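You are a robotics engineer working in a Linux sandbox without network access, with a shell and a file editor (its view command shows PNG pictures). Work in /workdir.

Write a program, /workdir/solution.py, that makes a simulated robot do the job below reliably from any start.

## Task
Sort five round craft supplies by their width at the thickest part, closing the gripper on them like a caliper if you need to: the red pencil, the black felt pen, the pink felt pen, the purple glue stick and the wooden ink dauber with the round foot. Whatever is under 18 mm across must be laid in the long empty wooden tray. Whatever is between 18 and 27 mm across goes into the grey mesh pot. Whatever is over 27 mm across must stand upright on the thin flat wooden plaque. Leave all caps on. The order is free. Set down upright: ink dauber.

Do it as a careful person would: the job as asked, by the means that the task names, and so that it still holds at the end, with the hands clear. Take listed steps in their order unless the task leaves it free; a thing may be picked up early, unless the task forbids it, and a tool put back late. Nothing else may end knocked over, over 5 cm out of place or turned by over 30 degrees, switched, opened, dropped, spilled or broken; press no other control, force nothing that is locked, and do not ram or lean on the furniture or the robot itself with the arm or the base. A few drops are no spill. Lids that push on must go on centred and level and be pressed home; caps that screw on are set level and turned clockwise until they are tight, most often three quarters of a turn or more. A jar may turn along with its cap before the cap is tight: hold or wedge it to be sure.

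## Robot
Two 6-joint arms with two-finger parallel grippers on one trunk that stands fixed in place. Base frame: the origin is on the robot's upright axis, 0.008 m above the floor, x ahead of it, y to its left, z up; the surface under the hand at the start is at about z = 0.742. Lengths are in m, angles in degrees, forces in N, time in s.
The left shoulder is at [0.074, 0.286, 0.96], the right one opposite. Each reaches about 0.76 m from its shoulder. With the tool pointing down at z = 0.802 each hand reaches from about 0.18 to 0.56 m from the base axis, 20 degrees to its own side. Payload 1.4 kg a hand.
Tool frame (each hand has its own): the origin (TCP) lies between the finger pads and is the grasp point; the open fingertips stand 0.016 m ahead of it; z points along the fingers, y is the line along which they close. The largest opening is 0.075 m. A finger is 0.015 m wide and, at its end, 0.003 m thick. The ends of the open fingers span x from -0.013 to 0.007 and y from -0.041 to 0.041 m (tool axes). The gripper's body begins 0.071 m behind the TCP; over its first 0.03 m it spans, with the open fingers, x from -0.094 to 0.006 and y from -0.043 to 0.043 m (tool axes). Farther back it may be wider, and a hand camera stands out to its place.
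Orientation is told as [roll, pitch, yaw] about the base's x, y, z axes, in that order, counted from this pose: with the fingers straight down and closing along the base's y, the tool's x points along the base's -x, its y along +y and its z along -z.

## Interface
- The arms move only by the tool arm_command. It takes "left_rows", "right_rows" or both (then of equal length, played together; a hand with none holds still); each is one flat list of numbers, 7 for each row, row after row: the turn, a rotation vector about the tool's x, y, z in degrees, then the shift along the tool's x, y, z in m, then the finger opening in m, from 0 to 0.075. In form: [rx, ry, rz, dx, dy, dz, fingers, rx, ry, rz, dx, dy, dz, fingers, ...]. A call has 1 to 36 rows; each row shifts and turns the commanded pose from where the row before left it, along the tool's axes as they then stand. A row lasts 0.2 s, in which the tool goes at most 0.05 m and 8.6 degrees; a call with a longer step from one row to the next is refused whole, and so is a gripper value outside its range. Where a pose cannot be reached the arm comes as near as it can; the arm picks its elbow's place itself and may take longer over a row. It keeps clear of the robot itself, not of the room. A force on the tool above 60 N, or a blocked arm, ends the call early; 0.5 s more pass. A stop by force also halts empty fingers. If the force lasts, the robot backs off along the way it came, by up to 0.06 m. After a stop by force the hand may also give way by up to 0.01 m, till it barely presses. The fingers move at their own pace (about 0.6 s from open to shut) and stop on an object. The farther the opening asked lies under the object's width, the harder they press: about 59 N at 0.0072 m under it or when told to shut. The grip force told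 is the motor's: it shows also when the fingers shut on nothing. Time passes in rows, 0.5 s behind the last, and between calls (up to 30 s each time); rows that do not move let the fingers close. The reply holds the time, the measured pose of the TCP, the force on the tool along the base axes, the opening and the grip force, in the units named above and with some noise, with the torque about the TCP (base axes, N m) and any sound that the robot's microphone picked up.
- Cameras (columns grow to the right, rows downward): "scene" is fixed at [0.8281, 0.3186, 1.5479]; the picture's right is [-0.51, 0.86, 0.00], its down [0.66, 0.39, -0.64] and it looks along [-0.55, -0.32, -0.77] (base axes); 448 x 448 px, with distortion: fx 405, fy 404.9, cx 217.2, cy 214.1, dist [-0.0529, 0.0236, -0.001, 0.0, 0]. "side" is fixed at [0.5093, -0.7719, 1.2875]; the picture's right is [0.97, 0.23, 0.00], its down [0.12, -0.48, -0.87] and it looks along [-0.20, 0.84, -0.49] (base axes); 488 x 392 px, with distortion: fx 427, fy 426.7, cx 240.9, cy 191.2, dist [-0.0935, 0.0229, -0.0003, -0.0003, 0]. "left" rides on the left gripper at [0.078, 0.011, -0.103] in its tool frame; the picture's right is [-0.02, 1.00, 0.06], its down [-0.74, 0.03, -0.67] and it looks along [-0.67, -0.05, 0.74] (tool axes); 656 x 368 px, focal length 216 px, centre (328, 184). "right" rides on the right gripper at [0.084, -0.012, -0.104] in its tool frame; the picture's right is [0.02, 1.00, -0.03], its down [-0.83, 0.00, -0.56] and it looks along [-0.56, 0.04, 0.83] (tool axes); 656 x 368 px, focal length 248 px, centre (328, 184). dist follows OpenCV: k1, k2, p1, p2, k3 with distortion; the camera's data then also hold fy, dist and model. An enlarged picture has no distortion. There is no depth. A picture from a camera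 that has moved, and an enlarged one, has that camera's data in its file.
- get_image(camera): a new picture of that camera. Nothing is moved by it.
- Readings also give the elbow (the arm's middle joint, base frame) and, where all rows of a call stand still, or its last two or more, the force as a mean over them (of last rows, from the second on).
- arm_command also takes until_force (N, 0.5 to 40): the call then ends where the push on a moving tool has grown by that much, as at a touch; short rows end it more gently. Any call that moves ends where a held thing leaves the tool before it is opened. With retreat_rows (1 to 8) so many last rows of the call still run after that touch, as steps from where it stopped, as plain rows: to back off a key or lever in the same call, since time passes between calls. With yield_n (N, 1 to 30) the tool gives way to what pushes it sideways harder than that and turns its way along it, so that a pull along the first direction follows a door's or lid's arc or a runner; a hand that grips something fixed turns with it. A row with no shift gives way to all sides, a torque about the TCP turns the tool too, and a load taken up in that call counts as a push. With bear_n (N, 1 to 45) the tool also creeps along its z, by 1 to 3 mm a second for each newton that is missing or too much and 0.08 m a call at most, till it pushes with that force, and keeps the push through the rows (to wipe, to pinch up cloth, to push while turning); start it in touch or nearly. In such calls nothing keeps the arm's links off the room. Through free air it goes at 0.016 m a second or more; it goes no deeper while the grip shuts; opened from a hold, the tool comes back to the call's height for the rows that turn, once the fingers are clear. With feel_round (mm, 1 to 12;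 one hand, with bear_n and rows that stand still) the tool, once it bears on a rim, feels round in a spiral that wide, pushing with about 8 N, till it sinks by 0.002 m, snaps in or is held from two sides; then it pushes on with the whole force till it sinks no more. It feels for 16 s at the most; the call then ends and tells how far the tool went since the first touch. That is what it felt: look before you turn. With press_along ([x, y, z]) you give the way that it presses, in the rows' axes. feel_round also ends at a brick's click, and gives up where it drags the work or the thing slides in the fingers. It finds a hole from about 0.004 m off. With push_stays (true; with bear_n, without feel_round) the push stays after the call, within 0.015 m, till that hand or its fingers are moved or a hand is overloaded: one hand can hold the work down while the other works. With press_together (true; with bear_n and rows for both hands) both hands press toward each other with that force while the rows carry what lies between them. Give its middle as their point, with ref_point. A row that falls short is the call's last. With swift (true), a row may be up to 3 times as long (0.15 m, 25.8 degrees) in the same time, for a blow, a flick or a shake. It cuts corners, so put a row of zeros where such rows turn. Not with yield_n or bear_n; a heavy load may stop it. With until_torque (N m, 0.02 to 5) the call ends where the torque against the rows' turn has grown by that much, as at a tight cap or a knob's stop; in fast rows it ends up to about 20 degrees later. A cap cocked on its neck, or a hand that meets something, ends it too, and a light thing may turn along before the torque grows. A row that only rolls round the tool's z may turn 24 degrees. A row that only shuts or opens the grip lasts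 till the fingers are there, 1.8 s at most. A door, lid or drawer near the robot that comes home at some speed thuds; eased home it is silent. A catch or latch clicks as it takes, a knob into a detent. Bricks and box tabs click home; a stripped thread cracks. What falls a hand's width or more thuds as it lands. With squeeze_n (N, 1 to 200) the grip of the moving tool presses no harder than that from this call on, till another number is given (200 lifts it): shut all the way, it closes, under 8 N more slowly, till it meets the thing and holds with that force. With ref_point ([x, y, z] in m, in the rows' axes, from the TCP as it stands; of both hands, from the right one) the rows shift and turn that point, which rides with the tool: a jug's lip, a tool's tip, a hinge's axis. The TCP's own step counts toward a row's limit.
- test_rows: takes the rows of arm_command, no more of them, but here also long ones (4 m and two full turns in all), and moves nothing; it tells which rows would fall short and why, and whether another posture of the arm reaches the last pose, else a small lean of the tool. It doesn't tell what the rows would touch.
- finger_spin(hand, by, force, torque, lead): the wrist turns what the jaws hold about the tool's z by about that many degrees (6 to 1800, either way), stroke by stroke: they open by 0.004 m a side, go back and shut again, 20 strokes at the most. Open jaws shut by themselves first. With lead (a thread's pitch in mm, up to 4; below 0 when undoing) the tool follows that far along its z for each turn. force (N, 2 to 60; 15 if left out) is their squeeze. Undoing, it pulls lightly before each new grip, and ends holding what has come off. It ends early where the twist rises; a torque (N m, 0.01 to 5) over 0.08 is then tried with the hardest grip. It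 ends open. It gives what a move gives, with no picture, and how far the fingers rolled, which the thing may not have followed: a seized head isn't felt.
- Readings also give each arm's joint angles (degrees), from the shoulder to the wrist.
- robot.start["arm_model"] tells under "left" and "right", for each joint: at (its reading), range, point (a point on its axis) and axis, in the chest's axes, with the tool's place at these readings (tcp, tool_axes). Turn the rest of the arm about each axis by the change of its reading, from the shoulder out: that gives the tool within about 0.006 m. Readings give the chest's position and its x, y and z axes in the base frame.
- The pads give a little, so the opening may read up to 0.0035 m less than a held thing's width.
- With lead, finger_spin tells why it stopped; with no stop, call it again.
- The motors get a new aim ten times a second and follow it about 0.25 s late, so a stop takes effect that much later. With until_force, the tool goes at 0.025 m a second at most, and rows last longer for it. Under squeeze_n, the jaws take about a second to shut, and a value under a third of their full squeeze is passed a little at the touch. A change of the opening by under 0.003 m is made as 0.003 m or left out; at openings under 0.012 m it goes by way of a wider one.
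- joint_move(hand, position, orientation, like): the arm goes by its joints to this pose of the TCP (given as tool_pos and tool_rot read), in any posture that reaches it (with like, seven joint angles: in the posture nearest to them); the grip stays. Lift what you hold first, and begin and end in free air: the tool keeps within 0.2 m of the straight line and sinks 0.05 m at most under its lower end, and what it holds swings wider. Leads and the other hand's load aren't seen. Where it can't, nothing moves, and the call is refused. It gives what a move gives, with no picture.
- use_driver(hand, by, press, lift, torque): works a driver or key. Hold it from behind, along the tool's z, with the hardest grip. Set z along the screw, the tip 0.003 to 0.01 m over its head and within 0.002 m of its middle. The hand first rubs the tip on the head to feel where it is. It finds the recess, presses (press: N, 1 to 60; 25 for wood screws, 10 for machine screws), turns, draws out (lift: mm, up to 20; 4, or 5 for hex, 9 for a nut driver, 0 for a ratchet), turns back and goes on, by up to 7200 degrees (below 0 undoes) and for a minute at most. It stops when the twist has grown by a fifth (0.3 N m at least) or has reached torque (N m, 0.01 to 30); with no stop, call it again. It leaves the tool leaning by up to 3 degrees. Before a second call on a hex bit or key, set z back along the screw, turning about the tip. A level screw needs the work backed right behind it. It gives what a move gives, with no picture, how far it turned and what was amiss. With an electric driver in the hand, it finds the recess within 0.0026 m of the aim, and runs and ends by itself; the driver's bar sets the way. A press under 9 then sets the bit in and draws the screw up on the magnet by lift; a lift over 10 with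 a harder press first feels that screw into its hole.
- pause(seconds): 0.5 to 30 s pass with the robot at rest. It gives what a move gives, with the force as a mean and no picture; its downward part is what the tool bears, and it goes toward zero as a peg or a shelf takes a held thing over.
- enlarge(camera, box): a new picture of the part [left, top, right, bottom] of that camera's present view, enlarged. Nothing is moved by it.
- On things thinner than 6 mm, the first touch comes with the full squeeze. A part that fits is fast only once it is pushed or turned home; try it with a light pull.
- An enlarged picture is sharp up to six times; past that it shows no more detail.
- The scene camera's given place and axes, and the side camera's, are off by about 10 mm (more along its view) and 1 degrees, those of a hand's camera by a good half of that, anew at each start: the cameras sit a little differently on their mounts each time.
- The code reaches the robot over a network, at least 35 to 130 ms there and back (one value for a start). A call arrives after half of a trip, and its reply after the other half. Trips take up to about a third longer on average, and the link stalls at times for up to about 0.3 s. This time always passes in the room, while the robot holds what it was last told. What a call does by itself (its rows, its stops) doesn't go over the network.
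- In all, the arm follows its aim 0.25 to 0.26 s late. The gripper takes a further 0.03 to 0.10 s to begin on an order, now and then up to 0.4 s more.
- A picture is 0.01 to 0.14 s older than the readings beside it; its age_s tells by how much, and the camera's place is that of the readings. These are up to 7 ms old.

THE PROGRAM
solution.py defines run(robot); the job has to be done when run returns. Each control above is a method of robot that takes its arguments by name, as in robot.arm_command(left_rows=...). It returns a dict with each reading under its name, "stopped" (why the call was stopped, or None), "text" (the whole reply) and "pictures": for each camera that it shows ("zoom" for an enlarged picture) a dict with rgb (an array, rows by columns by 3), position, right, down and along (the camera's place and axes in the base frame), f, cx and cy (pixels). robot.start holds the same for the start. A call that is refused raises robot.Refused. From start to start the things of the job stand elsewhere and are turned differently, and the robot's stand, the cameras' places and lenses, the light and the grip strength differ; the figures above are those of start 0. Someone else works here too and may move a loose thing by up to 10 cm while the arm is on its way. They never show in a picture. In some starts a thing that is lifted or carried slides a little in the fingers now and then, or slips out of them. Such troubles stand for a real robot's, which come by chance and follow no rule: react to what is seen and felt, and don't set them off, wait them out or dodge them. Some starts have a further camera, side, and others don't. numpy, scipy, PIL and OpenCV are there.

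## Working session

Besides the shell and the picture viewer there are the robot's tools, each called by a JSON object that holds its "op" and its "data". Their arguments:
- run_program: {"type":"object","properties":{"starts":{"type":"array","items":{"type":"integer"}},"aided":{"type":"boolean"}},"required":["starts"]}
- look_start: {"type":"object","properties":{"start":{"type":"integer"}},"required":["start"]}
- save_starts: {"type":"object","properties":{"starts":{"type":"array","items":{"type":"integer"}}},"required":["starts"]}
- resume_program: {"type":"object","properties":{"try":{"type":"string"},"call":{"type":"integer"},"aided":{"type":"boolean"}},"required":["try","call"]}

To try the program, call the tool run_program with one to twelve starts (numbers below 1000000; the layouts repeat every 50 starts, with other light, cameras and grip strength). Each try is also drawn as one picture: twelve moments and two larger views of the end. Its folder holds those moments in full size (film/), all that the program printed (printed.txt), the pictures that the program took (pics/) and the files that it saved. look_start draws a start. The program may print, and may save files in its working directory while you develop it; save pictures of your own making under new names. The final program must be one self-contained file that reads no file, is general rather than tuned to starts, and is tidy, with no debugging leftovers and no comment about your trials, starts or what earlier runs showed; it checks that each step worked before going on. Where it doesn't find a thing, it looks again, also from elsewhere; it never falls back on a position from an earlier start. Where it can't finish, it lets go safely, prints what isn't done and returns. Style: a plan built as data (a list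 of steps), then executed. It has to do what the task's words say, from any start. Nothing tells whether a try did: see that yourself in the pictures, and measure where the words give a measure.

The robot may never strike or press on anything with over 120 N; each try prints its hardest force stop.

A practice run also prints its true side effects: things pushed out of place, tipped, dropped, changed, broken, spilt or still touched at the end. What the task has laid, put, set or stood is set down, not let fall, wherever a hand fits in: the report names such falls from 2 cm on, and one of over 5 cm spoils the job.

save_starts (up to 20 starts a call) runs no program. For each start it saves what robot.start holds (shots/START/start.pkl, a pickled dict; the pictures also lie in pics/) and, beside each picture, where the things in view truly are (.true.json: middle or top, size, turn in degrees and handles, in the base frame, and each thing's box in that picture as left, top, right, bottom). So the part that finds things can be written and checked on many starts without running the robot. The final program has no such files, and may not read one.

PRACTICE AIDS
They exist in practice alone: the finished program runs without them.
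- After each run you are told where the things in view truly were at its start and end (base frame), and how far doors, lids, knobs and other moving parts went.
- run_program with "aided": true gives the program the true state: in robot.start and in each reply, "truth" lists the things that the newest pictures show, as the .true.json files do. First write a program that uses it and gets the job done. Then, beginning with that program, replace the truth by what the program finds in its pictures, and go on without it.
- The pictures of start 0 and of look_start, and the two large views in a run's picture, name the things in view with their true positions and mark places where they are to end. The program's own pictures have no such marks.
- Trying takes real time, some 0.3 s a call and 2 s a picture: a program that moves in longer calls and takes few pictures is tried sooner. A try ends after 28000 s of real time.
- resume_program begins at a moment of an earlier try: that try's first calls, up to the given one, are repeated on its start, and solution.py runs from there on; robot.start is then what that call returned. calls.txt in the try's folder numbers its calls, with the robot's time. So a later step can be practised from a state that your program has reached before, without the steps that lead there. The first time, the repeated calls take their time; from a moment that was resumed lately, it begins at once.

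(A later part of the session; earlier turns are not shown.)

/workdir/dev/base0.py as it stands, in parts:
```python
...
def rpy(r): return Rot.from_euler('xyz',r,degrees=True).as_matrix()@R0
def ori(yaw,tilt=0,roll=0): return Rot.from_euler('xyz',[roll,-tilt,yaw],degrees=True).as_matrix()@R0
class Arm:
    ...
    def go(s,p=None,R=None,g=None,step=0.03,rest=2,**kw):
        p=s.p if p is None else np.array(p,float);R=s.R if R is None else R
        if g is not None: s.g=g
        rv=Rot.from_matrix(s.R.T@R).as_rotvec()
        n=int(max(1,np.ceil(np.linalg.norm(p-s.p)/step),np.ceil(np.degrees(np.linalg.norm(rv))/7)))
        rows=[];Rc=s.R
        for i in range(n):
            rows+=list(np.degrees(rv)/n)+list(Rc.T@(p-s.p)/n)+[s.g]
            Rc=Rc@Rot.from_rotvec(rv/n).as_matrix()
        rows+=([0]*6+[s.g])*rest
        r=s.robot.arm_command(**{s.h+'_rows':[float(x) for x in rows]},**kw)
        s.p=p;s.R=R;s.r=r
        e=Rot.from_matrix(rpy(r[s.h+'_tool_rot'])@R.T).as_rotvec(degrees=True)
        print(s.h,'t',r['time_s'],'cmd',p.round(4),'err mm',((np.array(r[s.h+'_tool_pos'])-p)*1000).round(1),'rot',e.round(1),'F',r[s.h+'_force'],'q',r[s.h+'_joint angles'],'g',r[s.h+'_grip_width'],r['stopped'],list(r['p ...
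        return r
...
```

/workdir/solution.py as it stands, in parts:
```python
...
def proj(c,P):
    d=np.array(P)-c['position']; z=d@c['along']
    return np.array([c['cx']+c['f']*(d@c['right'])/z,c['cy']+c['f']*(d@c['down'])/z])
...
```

View /workdir/dev/a.png

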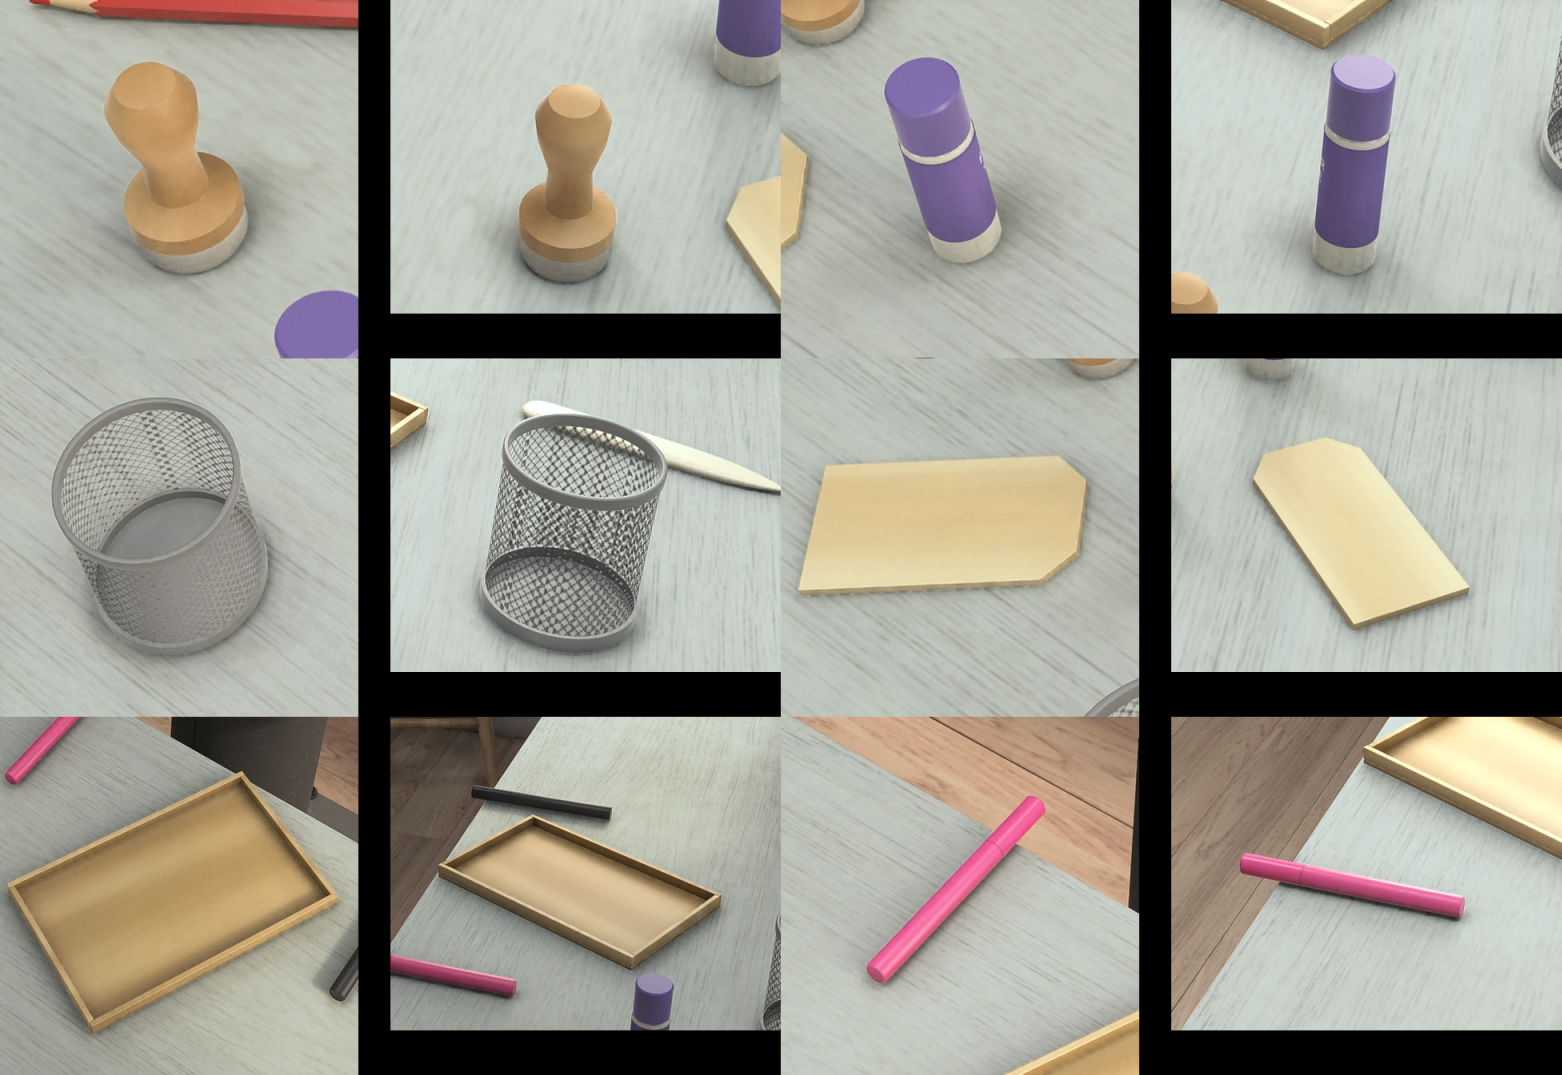

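View /workdir/dev/b.png

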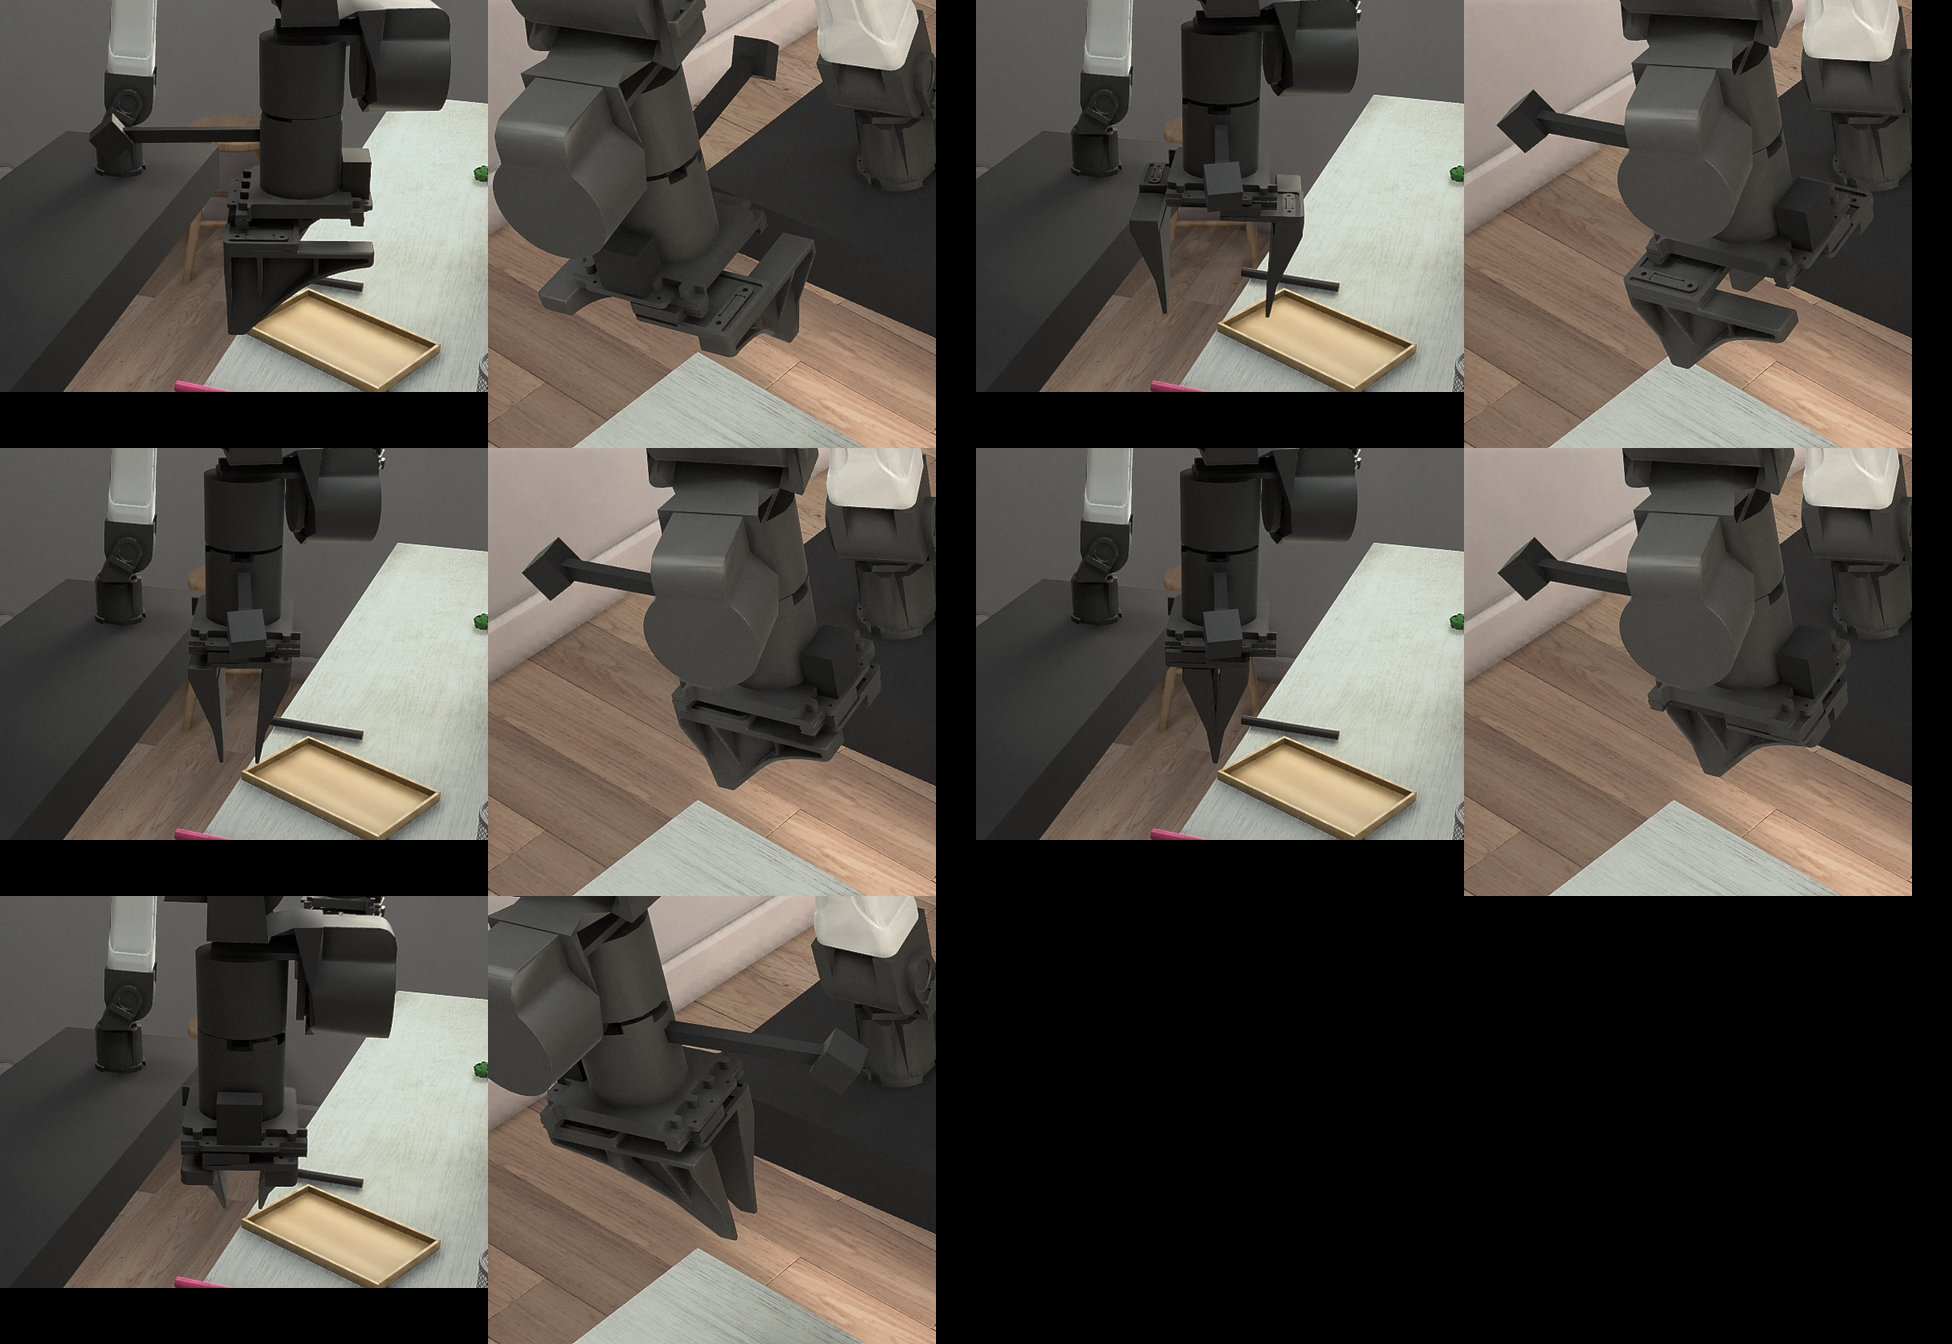

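```bash
cd /workdir; python3 - <<'E'
import pickle,numpy as np,cv2,sys
sys.path.insert(0,'dev')
from base0 import *
log=pickle.load(open('runs/004_start0/log.pkl','rb'))
Z=[l['pictures']['zoom'] for l in log if 'zoom' in l['pictures']]
def rect(c,O,ex,ey,xr,yr,s,gam=1):
    xs=np.arange(xr[0],xr[1],1/s); ys=np.arange(yr[0],yr[1],1/s)
    X,Y=np.meshgrid(xs,ys); P=O+X[...,None]*ex/1000+Y[...,None]*ey/1000
    d=P-c['position']; z=d@c['along']
    u=c['cx']+c['f']*(d@c['right'])/z-.5; v=c['cy']+c['f']*(d@c['down'])/z-.5
    im=cv2.remap(c['rgb'][:,:,::-1].copy(),u.astype('f4'),v.astype('f4'),cv2.INTER_CUBIC)
    im=(255*(im/255.)**gam).astype('u1')
    o=im.copy()
    for x in range(int(np.ceil(xr[0]/10))*10,xr[1],10):
        k=int((x-xr[0])*s); cv2.line(o,(k,0),(k,9999),(0,255,255),1); cv2.putText(im,str(x),(k-8,10),0,0.3,(0,0,255))
    for y in range(int(np.ceil(yr[0]/10))*10,yr[1],10):
        k=int((y-yr[0])*s); cv2.line(o,(0,k),(9999,k),(0,255,255),1); cv2.putText(im,str(y),(0,k),0,0.3,(0,0,255))
    return cv2.addWeighted(im,.8,o,.2,0)
R=ori(13); p=np.array([.36,-.2,.97])
a=rect(Z[12],p-R[:,1]*.0375,-R[:,0],R[:,2],(-40,110),(-100,40),4,.55)
R=ori(103)
b=rect(Z[16],p+R[:,0]*.006,-R[:,1],R[:,2],(-55,55),(-100,40),4,.55)
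c=Z[1]; O=np.array([.432,-.226,.7415]); d=O-c['position']; ex=np.cross(d,[0,0,1]); ex/=np.linalg.norm(ex)
e=rect(c,O,ex,np.array([0,0,-1.]),(-30,30),(-85,27),5)
c=Z[3]; O=np.array([.479,-.121,.7415]); d=O-c['position']; ex=np.cross(d,[0,0,1]); ex/=np.linalg.norm(ex)
f=rect(c,O,ex,np.array([0,0,-1.]),(-25,25),(-92,20),5)
cv2.imwrite('dev/a.png',np.hstack([a,b,e,f]))
E
```

```text
(no output)
```

View /workdir/dev/a.png

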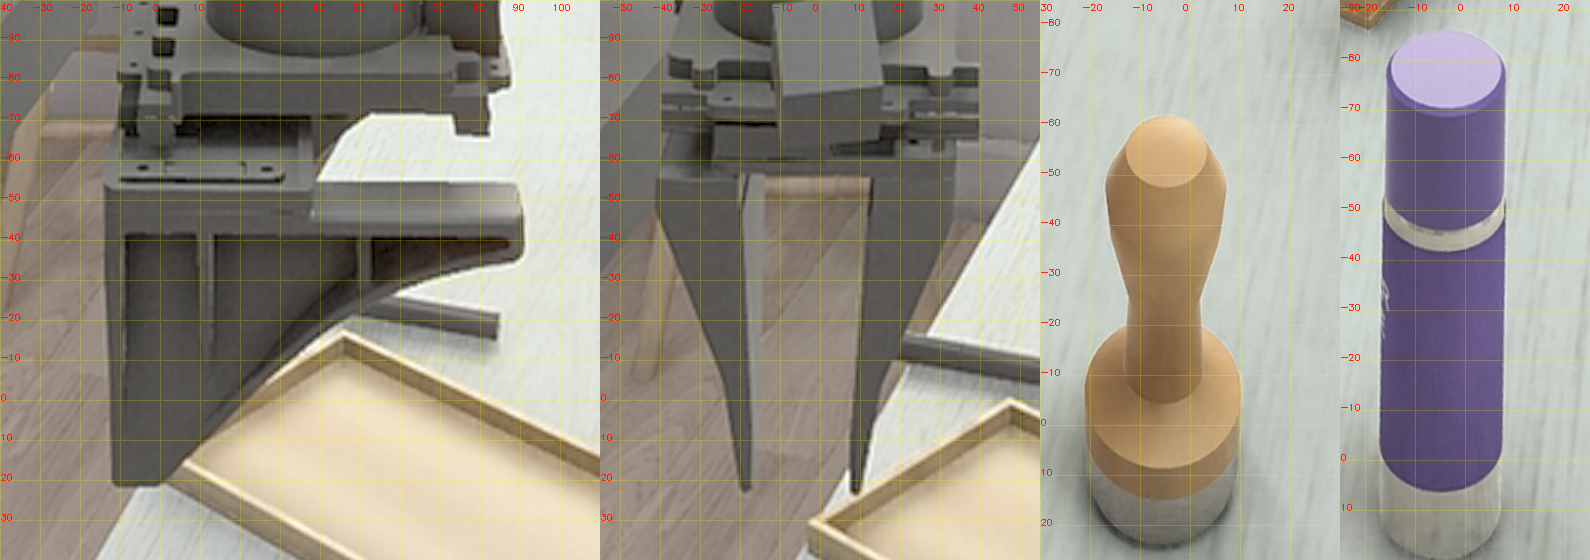

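```bash
cd /workdir; cat > dev/pnp0.py <<'E'
import pickle,numpy as np,cv2,sys,json
sys.path.insert(0,'dev')
from base0 import *
from scipy.optimize import least_squares
np.set_printoptions(suppress=True,precision=1,linewidth=200)
A=np.linspace(0,2*np.pi,24,endpoint=False)
def ring(r,z): return np.c_[r*np.cos(A),r*np.sin(A),z+0*A]
def pts(t):
    n=t['name']
    if 'size' not in t or 'centre' not in t: return None
    s=np.array(t['size']);c=np.array(t['centre']);Rz=Rot.from_euler('z',t['yaw'],degrees=True).as_matrix()
    if 'felt' in n: P=np.r_[ring(.0062,-s[2]/2),ring(.0062,s[2]/2)][:,[0,2,1]]
    elif n=='red pencil': P=np.r_[ring(.0037,-.0875),ring(.0037,.07),ring(0,.0875)][:,[2,0,1]]
    elif n in('glue stick','glue stick cap','pen pot'): P=np.r_[ring(s[0]/2,-s[2]/2),ring(s[0]/2,s[2]/2)]
    elif n=='ink dauber': P=np.r_[ring(.015,0),ring(.0157,.01),ring(.0157,.0156),ring(.012,.058),ring(.008,.065)]-[0,0,.0325]
    elif n=='pencil tray': P=np.array([[a,b,d] for a in(-.5,.5) for b in(-.5,.5) for d in(-.5,.5)])*s
    else: return None
    return P@Rz.T+c
def pnp(c,truth):
    R=np.array([c['right'],c['down'],c['along']]).T; p=c['position'];H,W=c['rgb'].shape[:2]
    O=[(pts(t),np.array(t['box'],float),t['name']) for t in truth if 'box' in t and pts(t) is not None]
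    def res(x):
        Rr=Rot.from_rotvec(x[3:]).as_matrix()@R;o=[]
        for P,b,n in O:
            q=(P-p-x[:3])@Rr;u=q[:,:2]/q[:,2:]*c['f']+[c['cx'],c['cy']]
            e=np.r_[u.min(0),u.max(0)]-b; e[(b<=1)|(b>=np.array([W,H,W,H])-1)]=0;o.append(e)
        return np.concatenate(o)
    if len(O)<4: return None
    x=least_squares(res,np.zeros(6),loss='soft_l1').x; r=least_squares(res,x,loss='cauchy')
    return r.x,np.median(abs(r.fun)),len(O),R,p,[(n,e) for (_,_,n),e in zip(O,r.fun.reshape(-1,4))]
if __name__=='__main__':
  for s in (0,1):
    log=pickle.load(open(f'runs/003_start{s}/log.pkl','rb')); st=log[0]
    for l in log[1:]:
        for h in('left','right'):
            if h in l['pictures']:
                o=pnp(l['pictures'][h],l['truth'])
                if o is None: continue
                x,m,n,R,p,E=o
                c0=st['pictures'][h];Rc=np.array([c0['right'],c0['down'],c0['along']]).T; t=Rc.T@(st[h+'_tool_pos']-c0['position'])
                tcp=p+R@t; tt=p+x[:3]+Rot.from_rotvec(x[3:]).as_matrix()@R@t
                print(s,h,tcp*1000,'cam',x[:3]*1000,'rot',np.degrees(x[3:]),'tcp',(tt-tcp)*1000,round(m,2),n)
  print(E)
  print({(c,p.get('model')) for s in range(35) for c,p in pickle.load(open(f'shots/{s}/start.pkl','rb'))['pictures'].items()})
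E
python3 dev/pnp0.py
```

```text
Traceback (most recent call last):
  File "/workdir/dev/pnp0.py", line 43, in <module>
    print(E)
          ^
NameError: name 'E' is not defined
```

```bash
cd /workdir; python3 - <<'E'
import pickle
log=pickle.load(open(f'runs/003_start0/log.pkl','rb'))
print(log[0]['truth'][:3]); print(log[4]['truth'][:3])
print({(c,p.get('model')) for s in range(35) for c,p in pickle.load(open(f'shots/{s}/start.pkl','rb'))['pictures'].items()})
E
ls runs/003_start0/pics | tr '\n' ' ' | cut -c1-400
cat > dev/pnp1.py <<'E'
import sys; sys.path.insert(0,'dev')
from pnp0 import *
for s in range(35):
    st=pickle.load(open(f'shots/{s}/start.pkl','rb'))
    for h in('left','right','scene'):
        o=pnp(st['pictures'][h],json.load(open(f'shots/{s}/pics/000_{h}.true.json'))['things'])
        if o is None or o[2]<6 or h=='scene': continue
        x,m,n,R,p,E=o
        tcp=np.array(st[h+'_tool_pos']); tt=p+x[:3]+Rot.from_rotvec(x[3:]).as_matrix()@(tcp-p)
        print(s,h,tcp*1000,'cam',x[:3]*1000,'rot',np.degrees(x[3:]),'tcp',(tt-tcp)*1000,round(m,2),n)
E
python3 dev/pnp1.py
```

```text
[{'name': 'black felt pen', 'centre': [0.345, 0.256, 0.748], 'size': [0.012, 0.012, 0.127], 'yaw': -94.0, 'tilt': 90, 'foot_top_z': [0.741, 0.754]}, {'name': 'pencil tray', 'top': [0.398, 0.118, 0.744], 'size': [0.192, 0.117], 'yaw': -29.0}, {'name': 'pink felt pen', 'centre': [0.313, -0.032, 0.748], 'size': [0.012, 0.012, 0.127], 'yaw': -94.0, 'tilt': 90, 'foot_top_z': [0.741, 0.754]}]
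[{'name': 'black felt pen', 'centre': [0.345, 0.256, 0.748], 'size': [0.012, 0.012, 0.127], 'yaw': -94.0, 'tilt': 90, 'foot_top_z': [0.741, 0.754]}, {'name': 'pencil tray', 'top': [0.398, 0.118, 0.744], 'size': [0.192, 0.117], 'yaw': -29.0}, {'name': 'pink felt pen', 'centre': [0.313, -0.032, 0.748], 'size': [0.012, 0.012, 0.127], 'yaw': -94.0, 'tilt': 90, 'foot_top_z': [0.741, 0.754]}]
{('scene', 'radial'), ('right', None), ('left', None), ('side', 'radial')}
000_left.json 000_left.png 000_right.json 000_right.png 000_scene.json 000_scene.png 000_side.json 000_side.png 004_scene.json 004_scene.png 005_zoom.json 005_zoom.png 007_right.json 007_right.png 009_right.json 009_right.png 012_right.json 012_right.png 014_right.json 014_right.png 016_right.json 016_right.png 019_right.json 019_right.png 021_right.json 021_right.png 024_right.json 024_right.png 
0 left [ 266.2   61.6 1023.3] cam [ 5.4 -6.7  0.4] rot [ 1.8 -0.2  0.9] tcp [ 6.  -2.3  0.4] 0.4 8
0 right [ 299.3 -148.8 1024.1] cam [1.2 2.9 4.3] rot [-0.  -0.3 -1.3] tcp [2.  0.9 4.8] 0.43 10
1 left [ 305.7  299.9 1031. ] cam [-7.5 -4.6 16. ] rot [ 2.6 -0.4 -1.9] tcp [-7.1 -2.6 16.1] 0.38 10
1 right [ 279.  -183.6 1032. ] cam [16.1 -0.5  0.7] rot [-5.2  2.   1.4] tcp [12.4 -7.8 -2.5] 0.2 8
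2 left [ 306.1  299.7 1032.4] cam [ -1.7   8.5 -11.1] rot [-2.1 -0.9 -4. ] tcp [-1.3 -0.5 -9.2] 0.33 10
2 right [ 308.  -353.4 1031.9] cam [-5.8  6.   2. ] rot [-2.5 -1.1 -1.7] tcp [-3.6 -0.8  3.4] 0.31 8
3 left [ 303.5  299.5 1032.7] cam [-15.7  -6.8 -10.6] rot [ 1.  -6.3  3.3] tcp [-4.2 -0.  -0.9] 0.3 10
3 right [ 265.3 -199.1 1033.2] cam [  5.    1.7 -19.4] rot [ 0.8 -4.3 -1.9] tcp [ 12.5   0.  -12.7] 0.28 10
4 left [ 305.2  299.9 1033.6] cam [ 0.1 -8.9 -1.1] rot [-1.  -1.5  3.9] tcp [ 3.  -5.   1.1] 0.45 10
4 right [ 283.3 -274.  1034.1] cam [-0.1 -3.6 13.8] rot [-1.7  1.7  0.8] tcp [-3.3 -5.7 11.2] 0.47 10
5 left [ 305.9  300.2 1027. ] cam [ 0.3  2.1 14.3] rot [-1.8  1.8 -1. ] tcp [-3.2 -2.7 12.2] 0.38 9
5 right [ 298.9 -254.2 1027.1] cam [ 6.7 -1.6 -7. ] rot [ 3.4 -3.9 -1.9] tcp [13.5  1.6 -1.2] 0.51 8
6 left [ 247.8  113.  1027.5] cam [-11.5  -0.2   1.5] rot [ 1.5 -2.4 -1. ] tcp [-7.5  0.8  4.8] 0.3 10
6 right [ 247.9 -115.3 1026.8] cam [-6.9  1.6 -8.3] rot [-0.1 -1.4  0.1] tcp [-4.3  1.5 -6. ] 0.43 10
7 left [ 305.6  300.5 1032.9] cam [2.5 9.9 4.2] rot [-1.3  0.2 -2.7] tcp [1.6 3.4 4.1] 0.31 10
7 right [ 283.3 -177.3 1033. ] cam [1.4 6.2 2.9] rot [ 0.4  0.7 -1.8] tcp [0.3 4.1 1.9] 0.42 10
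8 right [ 398.7 -302.2  884.4] cam [ 6.6  2.1 11.7] rot [ 0.8  4.4 -3.4] tcp [-0.7 -1.3  5.5] 0.46 7
12 right [ 397.5 -299.4  884.3] cam [66.  32.1 51. ] rot [-7.6 15.5  1.1] tcp [35.  18.2 32.5] 1.05 6
13 right [ 398.2 -299.1  884.6] cam [89.1  5.8 33.1] rot [-1.7 27.  -5.6] tcp [35.5 -3.1  6.3] 0.58 6
14 right [ 398.4 -299.7  884.4] cam [42.7 -9.2 61.7] rot [-3.3 12.3  4.2] tcp [ 17.7 -10.2  44.5] 5.86 7
15 left [ 303.2  298.8 1031.1] cam [-12.7  -4.6  -3.2] rot [-1.4 -4.9  4. ] tcp [-3.3 -1.4  4.2] 0.45 10
15 right [ 290.  -266.5 1031.5] cam [-1.2 -0.2 -4.8] rot [-1.9 -0.2  0.9] tcp [-1.1 -2.3 -4.9] 0.28 9
17 left [397.8 299.3 891.6] cam [ 0.8  5.9 -2.6] rot [-1.3  0.8 -3.6] tcp [-1.7 -1.8 -3.4] 0.25 6
18 right [ 398.8 -303.2  885. ] cam [57.6  3.5 46.8] rot [-2.5 12.   5.2] tcp [32.8  5.8 29.9] 0.73 6
19 left [397.2 302.7 885.3] cam [ 3.4  5.8 -7.5] rot [-0.5 -0.9 -2. ] tcp [ 4.7  2.2 -6.1] 0.24 6
20 left [ 306.2  299.9 1033.5] cam [-2.5 -3.9  9.7] rot [0.  1.  0.3] tcp [-4.2 -3.5  8.3] 0.17 7
20 right [ 278.6 -278.3 1034.1] cam [-3.4 -5.3 -1.1] rot [-1.  -2.1  1.7] tcp [-0.2 -4.5  1.7] 0.31 10
21 right [ 397.1 -302.5  884.4] cam [ 38.4 -20.4  20.8] rot [7.3 8.6 0. ] tcp [22.2 -6.6 11.4] 1.98 7
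22 right [ 396.3 -302.3  884.4] cam [ -6.3  -4.4 -14.3] rot [ 1.3 -4.  -1.5] tcp [ 0.7 -4.5 -7.9] 0.5 6
25 right [ 397.6 -302.7  884.6] cam [ 27.5 -22.9  10.5] rot [4.6 7.7 1.5] tcp [ 12.3 -12.    1.5] 0.4 7
26 left [ 306.   300.2 1032.9] cam [-6.6  5.3  0.3] rot [-0.1 -0.8  0.4] tcp [-4.9  5.6  1.6] 0.38 10
26 right [ 295.4 -162.6 1035. ] cam [ 7.1 -6.   1.7] rot [-1.6  2.   1.5] tcp [ 3.6 -6.6 -1.3] 0.43 10
28 left [ 238.4  135.  1033.9] cam [11.2  4.2 15.1] rot [-0.1  3.6  0.1] tcp [ 4.6  4.2 10.4] 0.42 8
29 right [ 397.1 -299.3  884.2] cam [-4.9 -9.2  0.8] rot [ 1.1 -1.   5.3] tcp [-4.9  0.5  2.5] 0.37 7
30 left [397.6 300.7 886. ] cam [ 7.5 -3.6 -6.2] rot [-0.1  1.4  2.3] tcp [ 5.2 -0.5 -8.1] 0.34 6
30 right [ 394.3 -299.6  884.8] cam [-8.1 -0.7  3.2] rot [-1.2 -4.5  3.1] tcp [-1.1  1.8  9.5] 0.61 6
31 left [ 305.7  298.4 1032.4] cam [-5.4 -5.3  2.1] rot [ 1.3 -1.2  1.1] tcp [-3.2 -1.3  3.8] 0.18 7
31 right [ 295.6 -261.  1033.2] cam [-0.7 -2.5 -7.4] rot [ 2.4 -0.1  0.3] tcp [-0.6  2.3 -6.8] 0.25 9
32 left [ 310.7  301.9 1031.8] cam [5.8 1.6 5.5] rot [-1.5  4.6 -0.9] tcp [-2.5 -2.3 -0.4] 0.38 10
32 right [ 287.  -172.3 1031.9] cam [10.5 -7.2 -5.7] rot [-0.7 -0.3  3.7] tcp [10.4 -3.  -5.3] 0.42 10
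34 right [ 401.1 -302.8  890.5] cam [-10.7   6.9 -12.2] rot [ 0.2 -6.1 -2.2] tcp [-0.4  3.6 -2.3] 0.27 7
```

```bash
cd /workdir; cat > dev/colstat.py <<'E'
import sys; sys.path.insert(0,'dev')
from pnp0 import *
np.set_printoptions(precision=2)
S={}
for s in range(35):
    st=pickle.load(open(f'shots/{s}/start.pkl','rb'))
    for h in('left','right','scene','side'):
        c=st['pictures'][h]; T=json.load(open(f'shots/{s}/pics/000_{h}.true.json'))['things']
        o=pnp(c,T)
        if o is None or o[2]<7 or o[1]>0.6: continue
        x,m,n,R,p,E=o
        if abs(x[:3]).max()>.025 and h in('left','right'): continue
        R=Rot.from_rotvec(x[3:]).as_matrix()@R;p=p+x[:3]
        def pr(P):
            q=(P-p)@R; return q[:,:2]/q[:,2:]*c['f']+[c['cx'],c['cy']]-.5
        im=c['rgb'].astype('f4')+8;H,W=im.shape[:2]
        def samp(P):
            u=pr(P).round().astype(int);k=(u>=0).all(1)&(u[:,0]<W)&(u[:,1]<H);return im[u[k,1],u[k,0]]
        g=np.mgrid[.25:.65:.005,-.3:.35:.005].reshape(2,-1).T; v=samp(np.c_[g,g[:,0]*0+.75]); mn=v.min(1)
        lo,hi=np.percentile(mn,[60,95]); w=np.median(v[(mn>=lo)&(mn<=hi)],0)
        def feat(v): v=np.log(v/w); return np.c_[v[:,0]-v[:,1],v[:,2]-v[:,1],v.mean(1)]
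        t=feat(v); t=t[(t[:,2]>-.5)&(abs(t[:,:2]).max(1)<.15)]; S.setdefault('table5',[]).append(np.r_[np.percentile(t,3,axis=0),s]);S.setdefault('table95',[]).append(np.r_[np.percentile(t,97,axis=0),s])
        for t in T:
            if 'box' not in t or 'size' not in t: continue
            Rz=Rot.from_euler('z',t['yaw'],degrees=True).as_matrix(); sz=np.array(t['size'])
            if 'felt' in t['name']: sz=sz[[0,2,1]]
            P=(np.random.rand(200,3)-.5)*sz*.45@Rz.T+t['centre']; v=samp(P)
            if len(v)>100: S.setdefault(t['name'],[]).append(np.r_[np.median(feat(v),0),s])
for k,l in S.items():
    l=np.array(l); print(f'{k:26}',len(l),*[np.percentile(l[:,i],[0,3,50,97,100]) for i in range(3)],'hue',np.percentile(np.degrees(np.arctan2(l[:,1],l[:,0])),[0,3,50,97,100]).round())
E
python3 dev/colstat.py
```

```text
table5                     98 [-0.08 -0.06 -0.02 -0.01 -0.  ] [-0.09 -0.09 -0.05 -0.02 -0.01] [-0.44 -0.42 -0.34 -0.27 -0.25] hue [-167. -151. -108.  -96.  -92.]
table95                    98 [0.   0.01 0.04 0.07 0.1 ] [0.   0.01 0.02 0.07 0.08] [0.   0.   0.06 0.14 0.24] hue [ 7. 12. 25. 69. 74.]
black felt pen             92 [-0.1  -0.03  0.01  0.09  0.11] [-0.05 -0.04  0.03  0.06  0.1 ] [-2.15 -1.79 -1.23 -0.88 -0.62] hue [-138.  -67.   70.  147.  172.]
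pink felt pen              95 [0.   0.68 0.83 0.99 1.07] [0.   0.28 0.44 0.56 0.6 ] [-1.45 -1.01 -0.46 -0.2  -0.11] hue [17. 21. 27. 32. 73.]
red pencil                 97 [0.27 0.4  0.88 1.22 1.25] [-0.31 -0.27 -0.02  0.23  0.28] [-1.42 -1.26 -0.89 -0.49 -0.3 ] hue [-36. -16.  -1.  12.  33.]
ink dauber                 96 [0.12 0.16 0.22 0.29 0.32] [-0.45 -0.42 -0.33 -0.25  0.49] [-1.03 -1.   -0.65 -0.35 -0.26] hue [-66. -65. -56. -47.  77.]
pink felt pen cap          53 [0.59 0.74 0.9  1.09 1.13] [0.3  0.31 0.45 0.57 0.68] [-1.24 -1.15 -0.57 -0.18 -0.14] hue [21. 21. 26. 32. 33.]
pencil tray                96 [0.1  0.14 0.2  0.25 0.26] [-0.47 -0.42 -0.3  -0.19 -0.16] [-0.47 -0.43 -0.28 -0.09  0.09] hue [-73. -68. -57. -47. -40.]
black felt pen cap         84 [-0.05 -0.03  0.02  0.1   0.14] [-0.06 -0.05  0.02  0.06  0.09] [-2.22 -2.   -1.38 -0.8  -0.49] hue [-176.  -78.   54.  139.  155.]
wooden plaque              97 [0.02 0.07 0.12 0.18 0.23] [-0.34 -0.32 -0.24  0.01  0.44] [-1.45 -1.03 -0.17 -0.02  0.  ] hue [-79. -72. -61.  28.  72.]
pen pot                    72 [-0.06 -0.03  0.    0.05  0.08] [-0.07 -0.05  0.01  0.04  0.05] [-1.87 -1.37 -0.53 -0.35 -0.31] hue [-178. -138.   42.  149.  170.]
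crumpled pink paper ball   90 [0.09 0.19 0.46 0.54 0.58] [-0.26  0.03  0.18  0.26  0.36] [-1.64 -0.81 -0.44 -0.19 -0.14] hue [-50.  10.  21.  32.  69.]
glue stick                 95 [0.02 0.07 0.14 0.2  0.23] [0.07 0.24 0.45 0.54 0.57] [-1.33 -1.04 -0.7  -0.4  -0.3 ] hue [51. 65. 72. 77. 77.]
glue stick cap             95 [0.08 0.09 0.15 0.2  0.22] [0.23 0.36 0.47 0.55 0.57] [-1.09 -1.01 -0.58 -0.29 -0.2 ] hue [62. 67. 73. 77. 81.]
rubber stamp               63 [-0.03  0.02  0.19  0.24  0.28] [-0.48 -0.41 -0.3  -0.01  0.07] [-1.36 -1.2  -0.59 -0.37 -0.27] hue [-168.  -73.  -58.  -14.   61.]
bone folder                29 [-0.05 -0.03  0.04  0.05  0.06] [-0.13 -0.13 -0.1  -0.06 -0.01] [-1.44 -0.5  -0.    0.17  0.21] hue [-122. -104.  -70.  -61.  -57.]
shavings tray              2 [-0.44 -0.43 -0.37 -0.31 -0.3 ] [-0.06 -0.06 -0.03 -0.01 -0.  ] [-0.94 -0.93 -0.77 -0.61 -0.6 ] hue [-179. -179. -176. -173. -172.]
```

```bash
cd /workdir; mkdir -p src; cat > src/a_head.py <<'E'
"""Sort five round craft supplies by their width into a tray, a pot or onto a plaque.

The places of the things and the errors of the arms and cameras are kept in one
Kalman filter, which is fed with the outlines found in each picture.  The job is
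a list of steps; each step looks, acts and checks what came of it.
"""
from dataclasses import dataclass, field
from itertools import product

import cv2
import numpy as np
from scipy.spatial.transform import Rotation

HANDS = ("left", "right")
UP = np.array([0.0, 0.0, 1.0])
FINGERS_DOWN = np.diag([-1.0, 1.0, -1.0])
DEG = np.pi / 180


class Trouble(Exception):
    """A step did not work out."""


# --------------------------------------------------------------------------- geometry

@dataclass
class Pose:
    p: np.ndarray
    R: np.ndarray

    def __matmul__(self, other):
        return Pose(self.p + self.R @ other.p, self.R @ other.R)

    def inverse(self):
        return Pose(-self.R.T @ self.p, self.R.T)

    def apply(self, points):
        return points @ self.R.T + self.p

    def shifted(self, by):
        return Pose(self.p + by, self.R)

    def nudged(self, twist):
        """Shifted by twist[:3] and turned about its own origin by twist[3:]."""
        return Pose(self.p + twist[:3], turn(twist[3:]) @ self.R)

    def twist_to(self, other):
        return np.r_[other.p - self.p, rotvec(other.R @ self.R.T)]


def turn(vector):
    return cv2.Rodrigues(np.array(vector, float))[0]


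def rotvec(matrix):
    return cv2.Rodrigues(np.ascontiguousarray(matrix))[0].ravel()


def unit(vectors):
    return vectors / (np.linalg.norm(vectors, axis=-1, keepdims=True) + 1e-12)


def ramp(value, zero, one):
    return np.clip((value - zero) / (one - zero), 0, 1)


def lathe(*profile, sides=24):
    """Points of a round body about z, from pairs of radius and height in mm."""
    angles = np.linspace(0, 2 * np.pi, sides, endpoint=False)
    return np.array([(r * np.cos(a), r * np.sin(a), z) for r, z in profile for a in angles]) / 1000


def block(xs, ys, zs):
    """Corners of a box, from its limits in mm."""
    return np.array(list(product(xs, ys, zs)), float) / 1000

E
cat > dev/bar.py <<'E'
import sys; sys.path.insert(0,'dev')
from pnp0 import *
np.set_printoptions(precision=3)
obs={'top front right':{0:(111,112),7:(28,147),20:(141,163),21:(144,176),28:(29,167),25:(98,130),15:(118,153)},
'bot front right':{7:(35,167),20:(143,181),21:(148,198),28:(35,188),25:(102,151),15:(121,175)},
'top front left':{0:(413,232),28:(419,199),19:(333,123),16:(343,133),3:(275,105),12:(390,141)},
'bot front left':{0:(408,250),28:(414,221),19:(330,140),16:(341,150),3:(274,123),12:(387,163)}}
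for k,o in obs.items():
    A_=np.zeros((3,3));b=np.zeros(3);Ls=[]
    for s,u in o.items():
        c=pickle.load(open(f'shots/{s}/start.pkl','rb'))['pictures']['scene']
        x,m,n,R,p,E=pnp(c,json.load(open(f'shots/{s}/pics/000_scene.true.json'))['things'])
        K=np.array([[c['f'],0,c['cx']],[0,c['fy'],c['cy']],[0,0,1]]);v=cv2.undistortPoints(np.array([[u]],float),K,c['dist'])[0,0]
        d=R@np.r_[v,1];d/=np.linalg.norm(d);M=np.eye(3)-np.outer(d,d);A_+=M;b+=M@p;Ls.append((M,p))
    X=np.linalg.solve(A_,b);print(k,X,np.array([np.linalg.norm(M@(X-p)) for M,p in Ls]))
st=[pickle.load(open(f'shots/{s}/start.pkl','rb')) for s in range(35)]
M=[]
for d in st:
    for h in('left','right'):
        R=rpy(d[h+'_tool_rot']);c=d['pictures'][h];M.append(np.r_[R.T@(c['position']-d[h+'_tool_pos']),R.T@c['along'],c['f']])
M=np.array(M);print(M.min(0),M.mean(0),M.max(0),sep='\n')
print([ (d['left_tool_rot'],d['right_tool_rot']) for d in st[7:10]])
E
python3 dev/bar.py
```

```text
top front right [ 0.192 -0.397  0.889] [0.007 0.021 0.014 0.039 0.009 0.034 0.015]
bot front right [ 0.178 -0.411  0.815] [0.017 0.013 0.034 0.012 0.031 0.012]
top front left [0.152 0.434 0.851] [0.017 0.013 0.061 0.019 0.028 0.011]
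bot front left [0.149 0.445 0.783] [0.015 0.015 0.064 0.023 0.027 0.011]
[  0.075  -0.013  -0.106  -0.677  -0.121   0.736 208.9  ]
[  0.082   0.     -0.102  -0.598  -0.004   0.797 233.183]
[  0.089   0.014  -0.099  -0.536   0.123   0.84  265.5  ]
[([-0.3, -0.1, 0.1], [-0.2, -0.4, 0.3]), ([0.5, -0.4, 0.0], [0.1, -0.5, 0.0]), ([-0.3, -0.4, -0.1], [-0.2, 0.7, 0.1])]
```

```bash
cd /workdir; python3 - <<'E'
import pickle,numpy as np
for s in range(0,35,3):
    d=pickle.load(open(f'shots/{s}/start.pkl','rb'))
    print(s,d['chest position'],d['arm_model']['left']['point'][0],d['arm_model']['right']['point'][0],d['pictures']['scene']['dist'])
E
```

```text
0 [0.0001, 0.0001, 0.96] [0.06, 0.3, -0.0409] [0.06, -0.3, -0.0409] [-0.0529  0.0236 -0.001   0.      0.    ]
3 [-0.0001, -0.0, 0.96] [0.06, 0.3, -0.0409] [0.06, -0.3, -0.0409] [-0.0447  0.026   0.0014  0.0025  0.    ]
6 [0.0002, -0.0, 0.96] [0.06, 0.3, -0.0409] [0.06, -0.3, -0.0409] [-0.0636  0.0208 -0.0009  0.0004  0.    ]
9 [0.0, -0.0001, 0.9603] [0.06, 0.3, -0.0409] [0.06, -0.3, -0.0409] [-0.068   0.022   0.0019 -0.0009  0.    ]
12 [0.0001, -0.0, 0.9601] [0.06, 0.3, -0.0409] [0.06, -0.3, -0.0409] [-0.0703  0.0293  0.0003 -0.0005  0.    ]
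15 [0.0001, 0.0001, 0.9601] [0.06, 0.3, -0.0409] [0.06, -0.3, -0.0409] [-0.0944  0.04   -0.     -0.0002  0.    ]
18 [0.0001, 0.0, 0.9599] [0.06, 0.3, -0.0409] [0.06, -0.3, -0.0409] [-0.0714  0.005  -0.0011  0.0007  0.    ]
21 [-0.0001, 0.0, 0.9599] [0.06, 0.3, -0.0409] [0.06, -0.3, -0.0409] [-0.0689  0.0149  0.0007 -0.0004  0.    ]
24 [0.0, 0.0001, 0.96] [0.06, 0.3, -0.0409] [0.06, -0.3, -0.0409] [-0.0543  0.0125  0.0018  0.0017  0.    ]
27 [0.0001, 0.0001, 0.9602] [0.06, 0.3, -0.0409] [0.06, -0.3, -0.0409] [-0.0886  0.0461 -0.0009 -0.0019  0.    ]
30 [0.0001, -0.0001, 0.9601] [0.06, 0.3, -0.0409] [0.06, -0.3, -0.0409] [-0.0587  0.0063  0.0003  0.0023  0.    ]
33 [0.0, -0.0001, 0.9599] [0.06, 0.3, -0.0409] [0.06, -0.3, -0.0409] [-0.0976  0.0354 -0.0015  0.0006  0.    ]
```

```bash
cd /workdir; python3 - <<'E'
import pickle,numpy as np,cv2,itertools
ims=[]
for s in (19,28,13,20):
    c=pickle.load(open(f'shots/{s}/start.pkl','rb'))['pictures']['scene']
    K=np.array([[c['f'],0,c['cx']-.5],[0,c['fy'],c['cy']-.5],[0,0,1]]); im=cv2.undistort(c['rgb'][:,:,::-1].copy(),K,c['dist']); im=(255*(im/255.)**.6).astype('u1')
    R=np.array([c['right'],c['down'],c['along']]).T
    P=np.array(list(itertools.product((-.1,.12),(-.4,.4),(.85,.893))));q=(P-c['position'])@R;u=(q[:,:2]/q[:,2:]*c['f']+[c['cx'],c['cy']]).astype(int)
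    for i in range(8):
        for b in(1,2,4):
            if i&b: cv2.line(im,tuple(u[i].tolist()),tuple(u[i^b].tolist()),(0,255,0))
    ims.append(im[:,:])
cv2.imwrite('dev/a.png',np.hstack(ims))
E
```

```text
(no output)
```

View /workdir/dev/a.png

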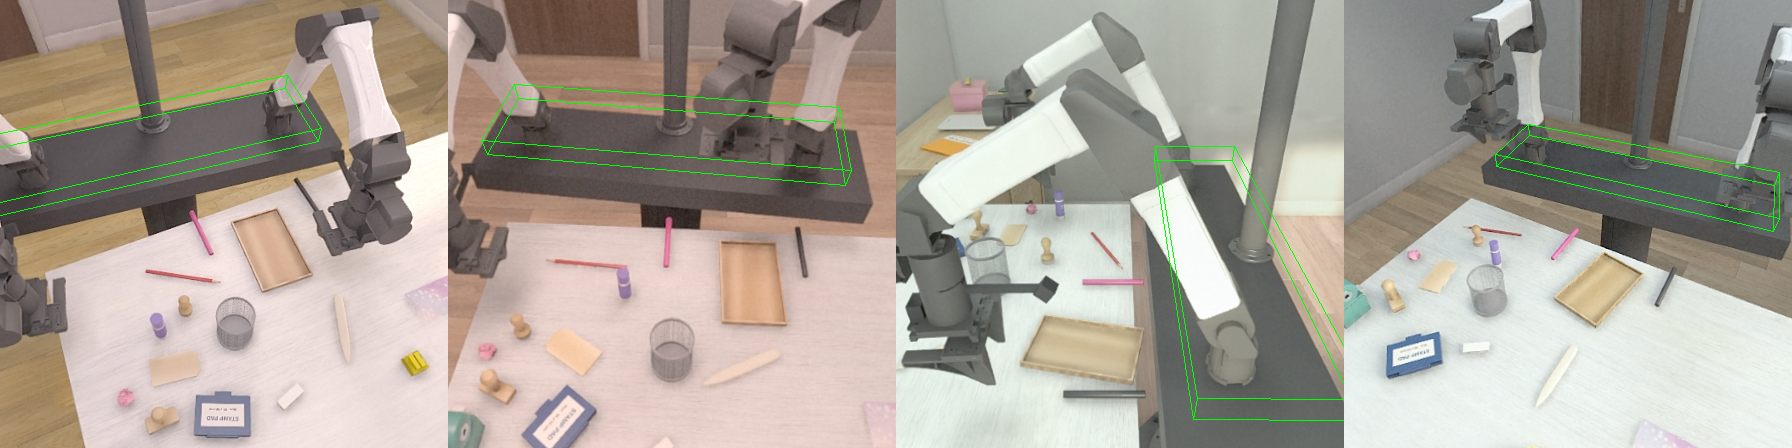

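```bash
cd /workdir; python3 - <<'E'
import sys; sys.path.insert(0,'dev')
from pnp0 import *
np.set_printoptions(precision=3)
O=[(19,(1,1,1),(342,147)),(19,(1,1,0),(340,166)),(19,(0,1,1),(308,88)),(28,(1,1,1),(425,203)),(28,(1,1,0),(418,222)),(28,(0,1,1),(404,124)),(28,(1,-1,1),(28,166)),(28,(1,-1,0),(31,186)),(20,(1,-1,1),(137,166)),(20,(1,-1,0),(141,184)),(20,(0,-1,1),(175,130)),(13,(0,-1,1),(331,165))]
C={s:pickle.load(open(f'shots/{s}/start.pkl','rb'))['pictures']['scene'] for s in(19,28,20,13)}
def res(x):
    o=[]
    for s,(a,b,c_),u in O:
        c=C[s];R=np.array([c['right'],c['down'],c['along']]).T
        q=(np.array([x[a],b*x[2],x[3+c_]])-c['position'])@R;o+=list(q[:2]/q[2]*c['f']+[c['cx'],c['cy']]-u)
    return o
r=least_squares(res,[-.1,.12,.4,.85,.89]);print(r.x,r.fun.round())
E
```

```text
[-0.111  0.136  0.456  0.764  0.829] [ -3.   0.  -6.  -1.  -6.   0.  -3.  -3.  -6.  -2.   2.   4. -12.  -2.  -6.  -1.  -1.   5.  -2.   4.  -1.   7.   4.  -6.]
```

```bash
cd /workdir; python3 - <<'E'
import pickle,numpy as np,cv2,itertools
ims=[]
for s,cam in ((13,'scene'),(19,'scene'),(19,'side'),(33,'side')):
    d=pickle.load(open(f'shots/{s}/start.pkl','rb'));c=d['pictures'][cam]
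    K=np.array([[c['f'],0,c['cx']-.5],[0,c['fy'],c['cy']-.5],[0,0,1]]); im=cv2.undistort(c['rgb'][:,:,::-1].copy(),K,c['dist']); im=(255*(im/255.)**.6).astype('u1')
    R=np.array([c['right'],c['down'],c['along']]).T
    def pr(P): q=(P-c['position'])@R;return (q[:,:2]/q[:,2:]*c['f']+[c['cx'],c['cy']]).astype(int)
    u=pr(np.array(list(itertools.product((-.111,.136),(-.456,.456),(.764,.829)))))
    for i in range(8):
        for b in(1,2,4):
            if i&b: cv2.line(im,tuple(u[i].tolist()),tuple(u[i^b].tolist()),(0,255,0))
    for h in('left','right'):
        m=d['arm_model'][h]; u=pr(np.array(m['point']+[m['tcp']])+d['chest position']); cv2.polylines(im,[u],False,(0,0,255))
        for k in u: cv2.circle(im,tuple(k.tolist()),2,(0,255,255))
    ims.append(im[:392])
cv2.imwrite('dev/a.png',np.hstack(ims))
E
```

```text
(no output)
```

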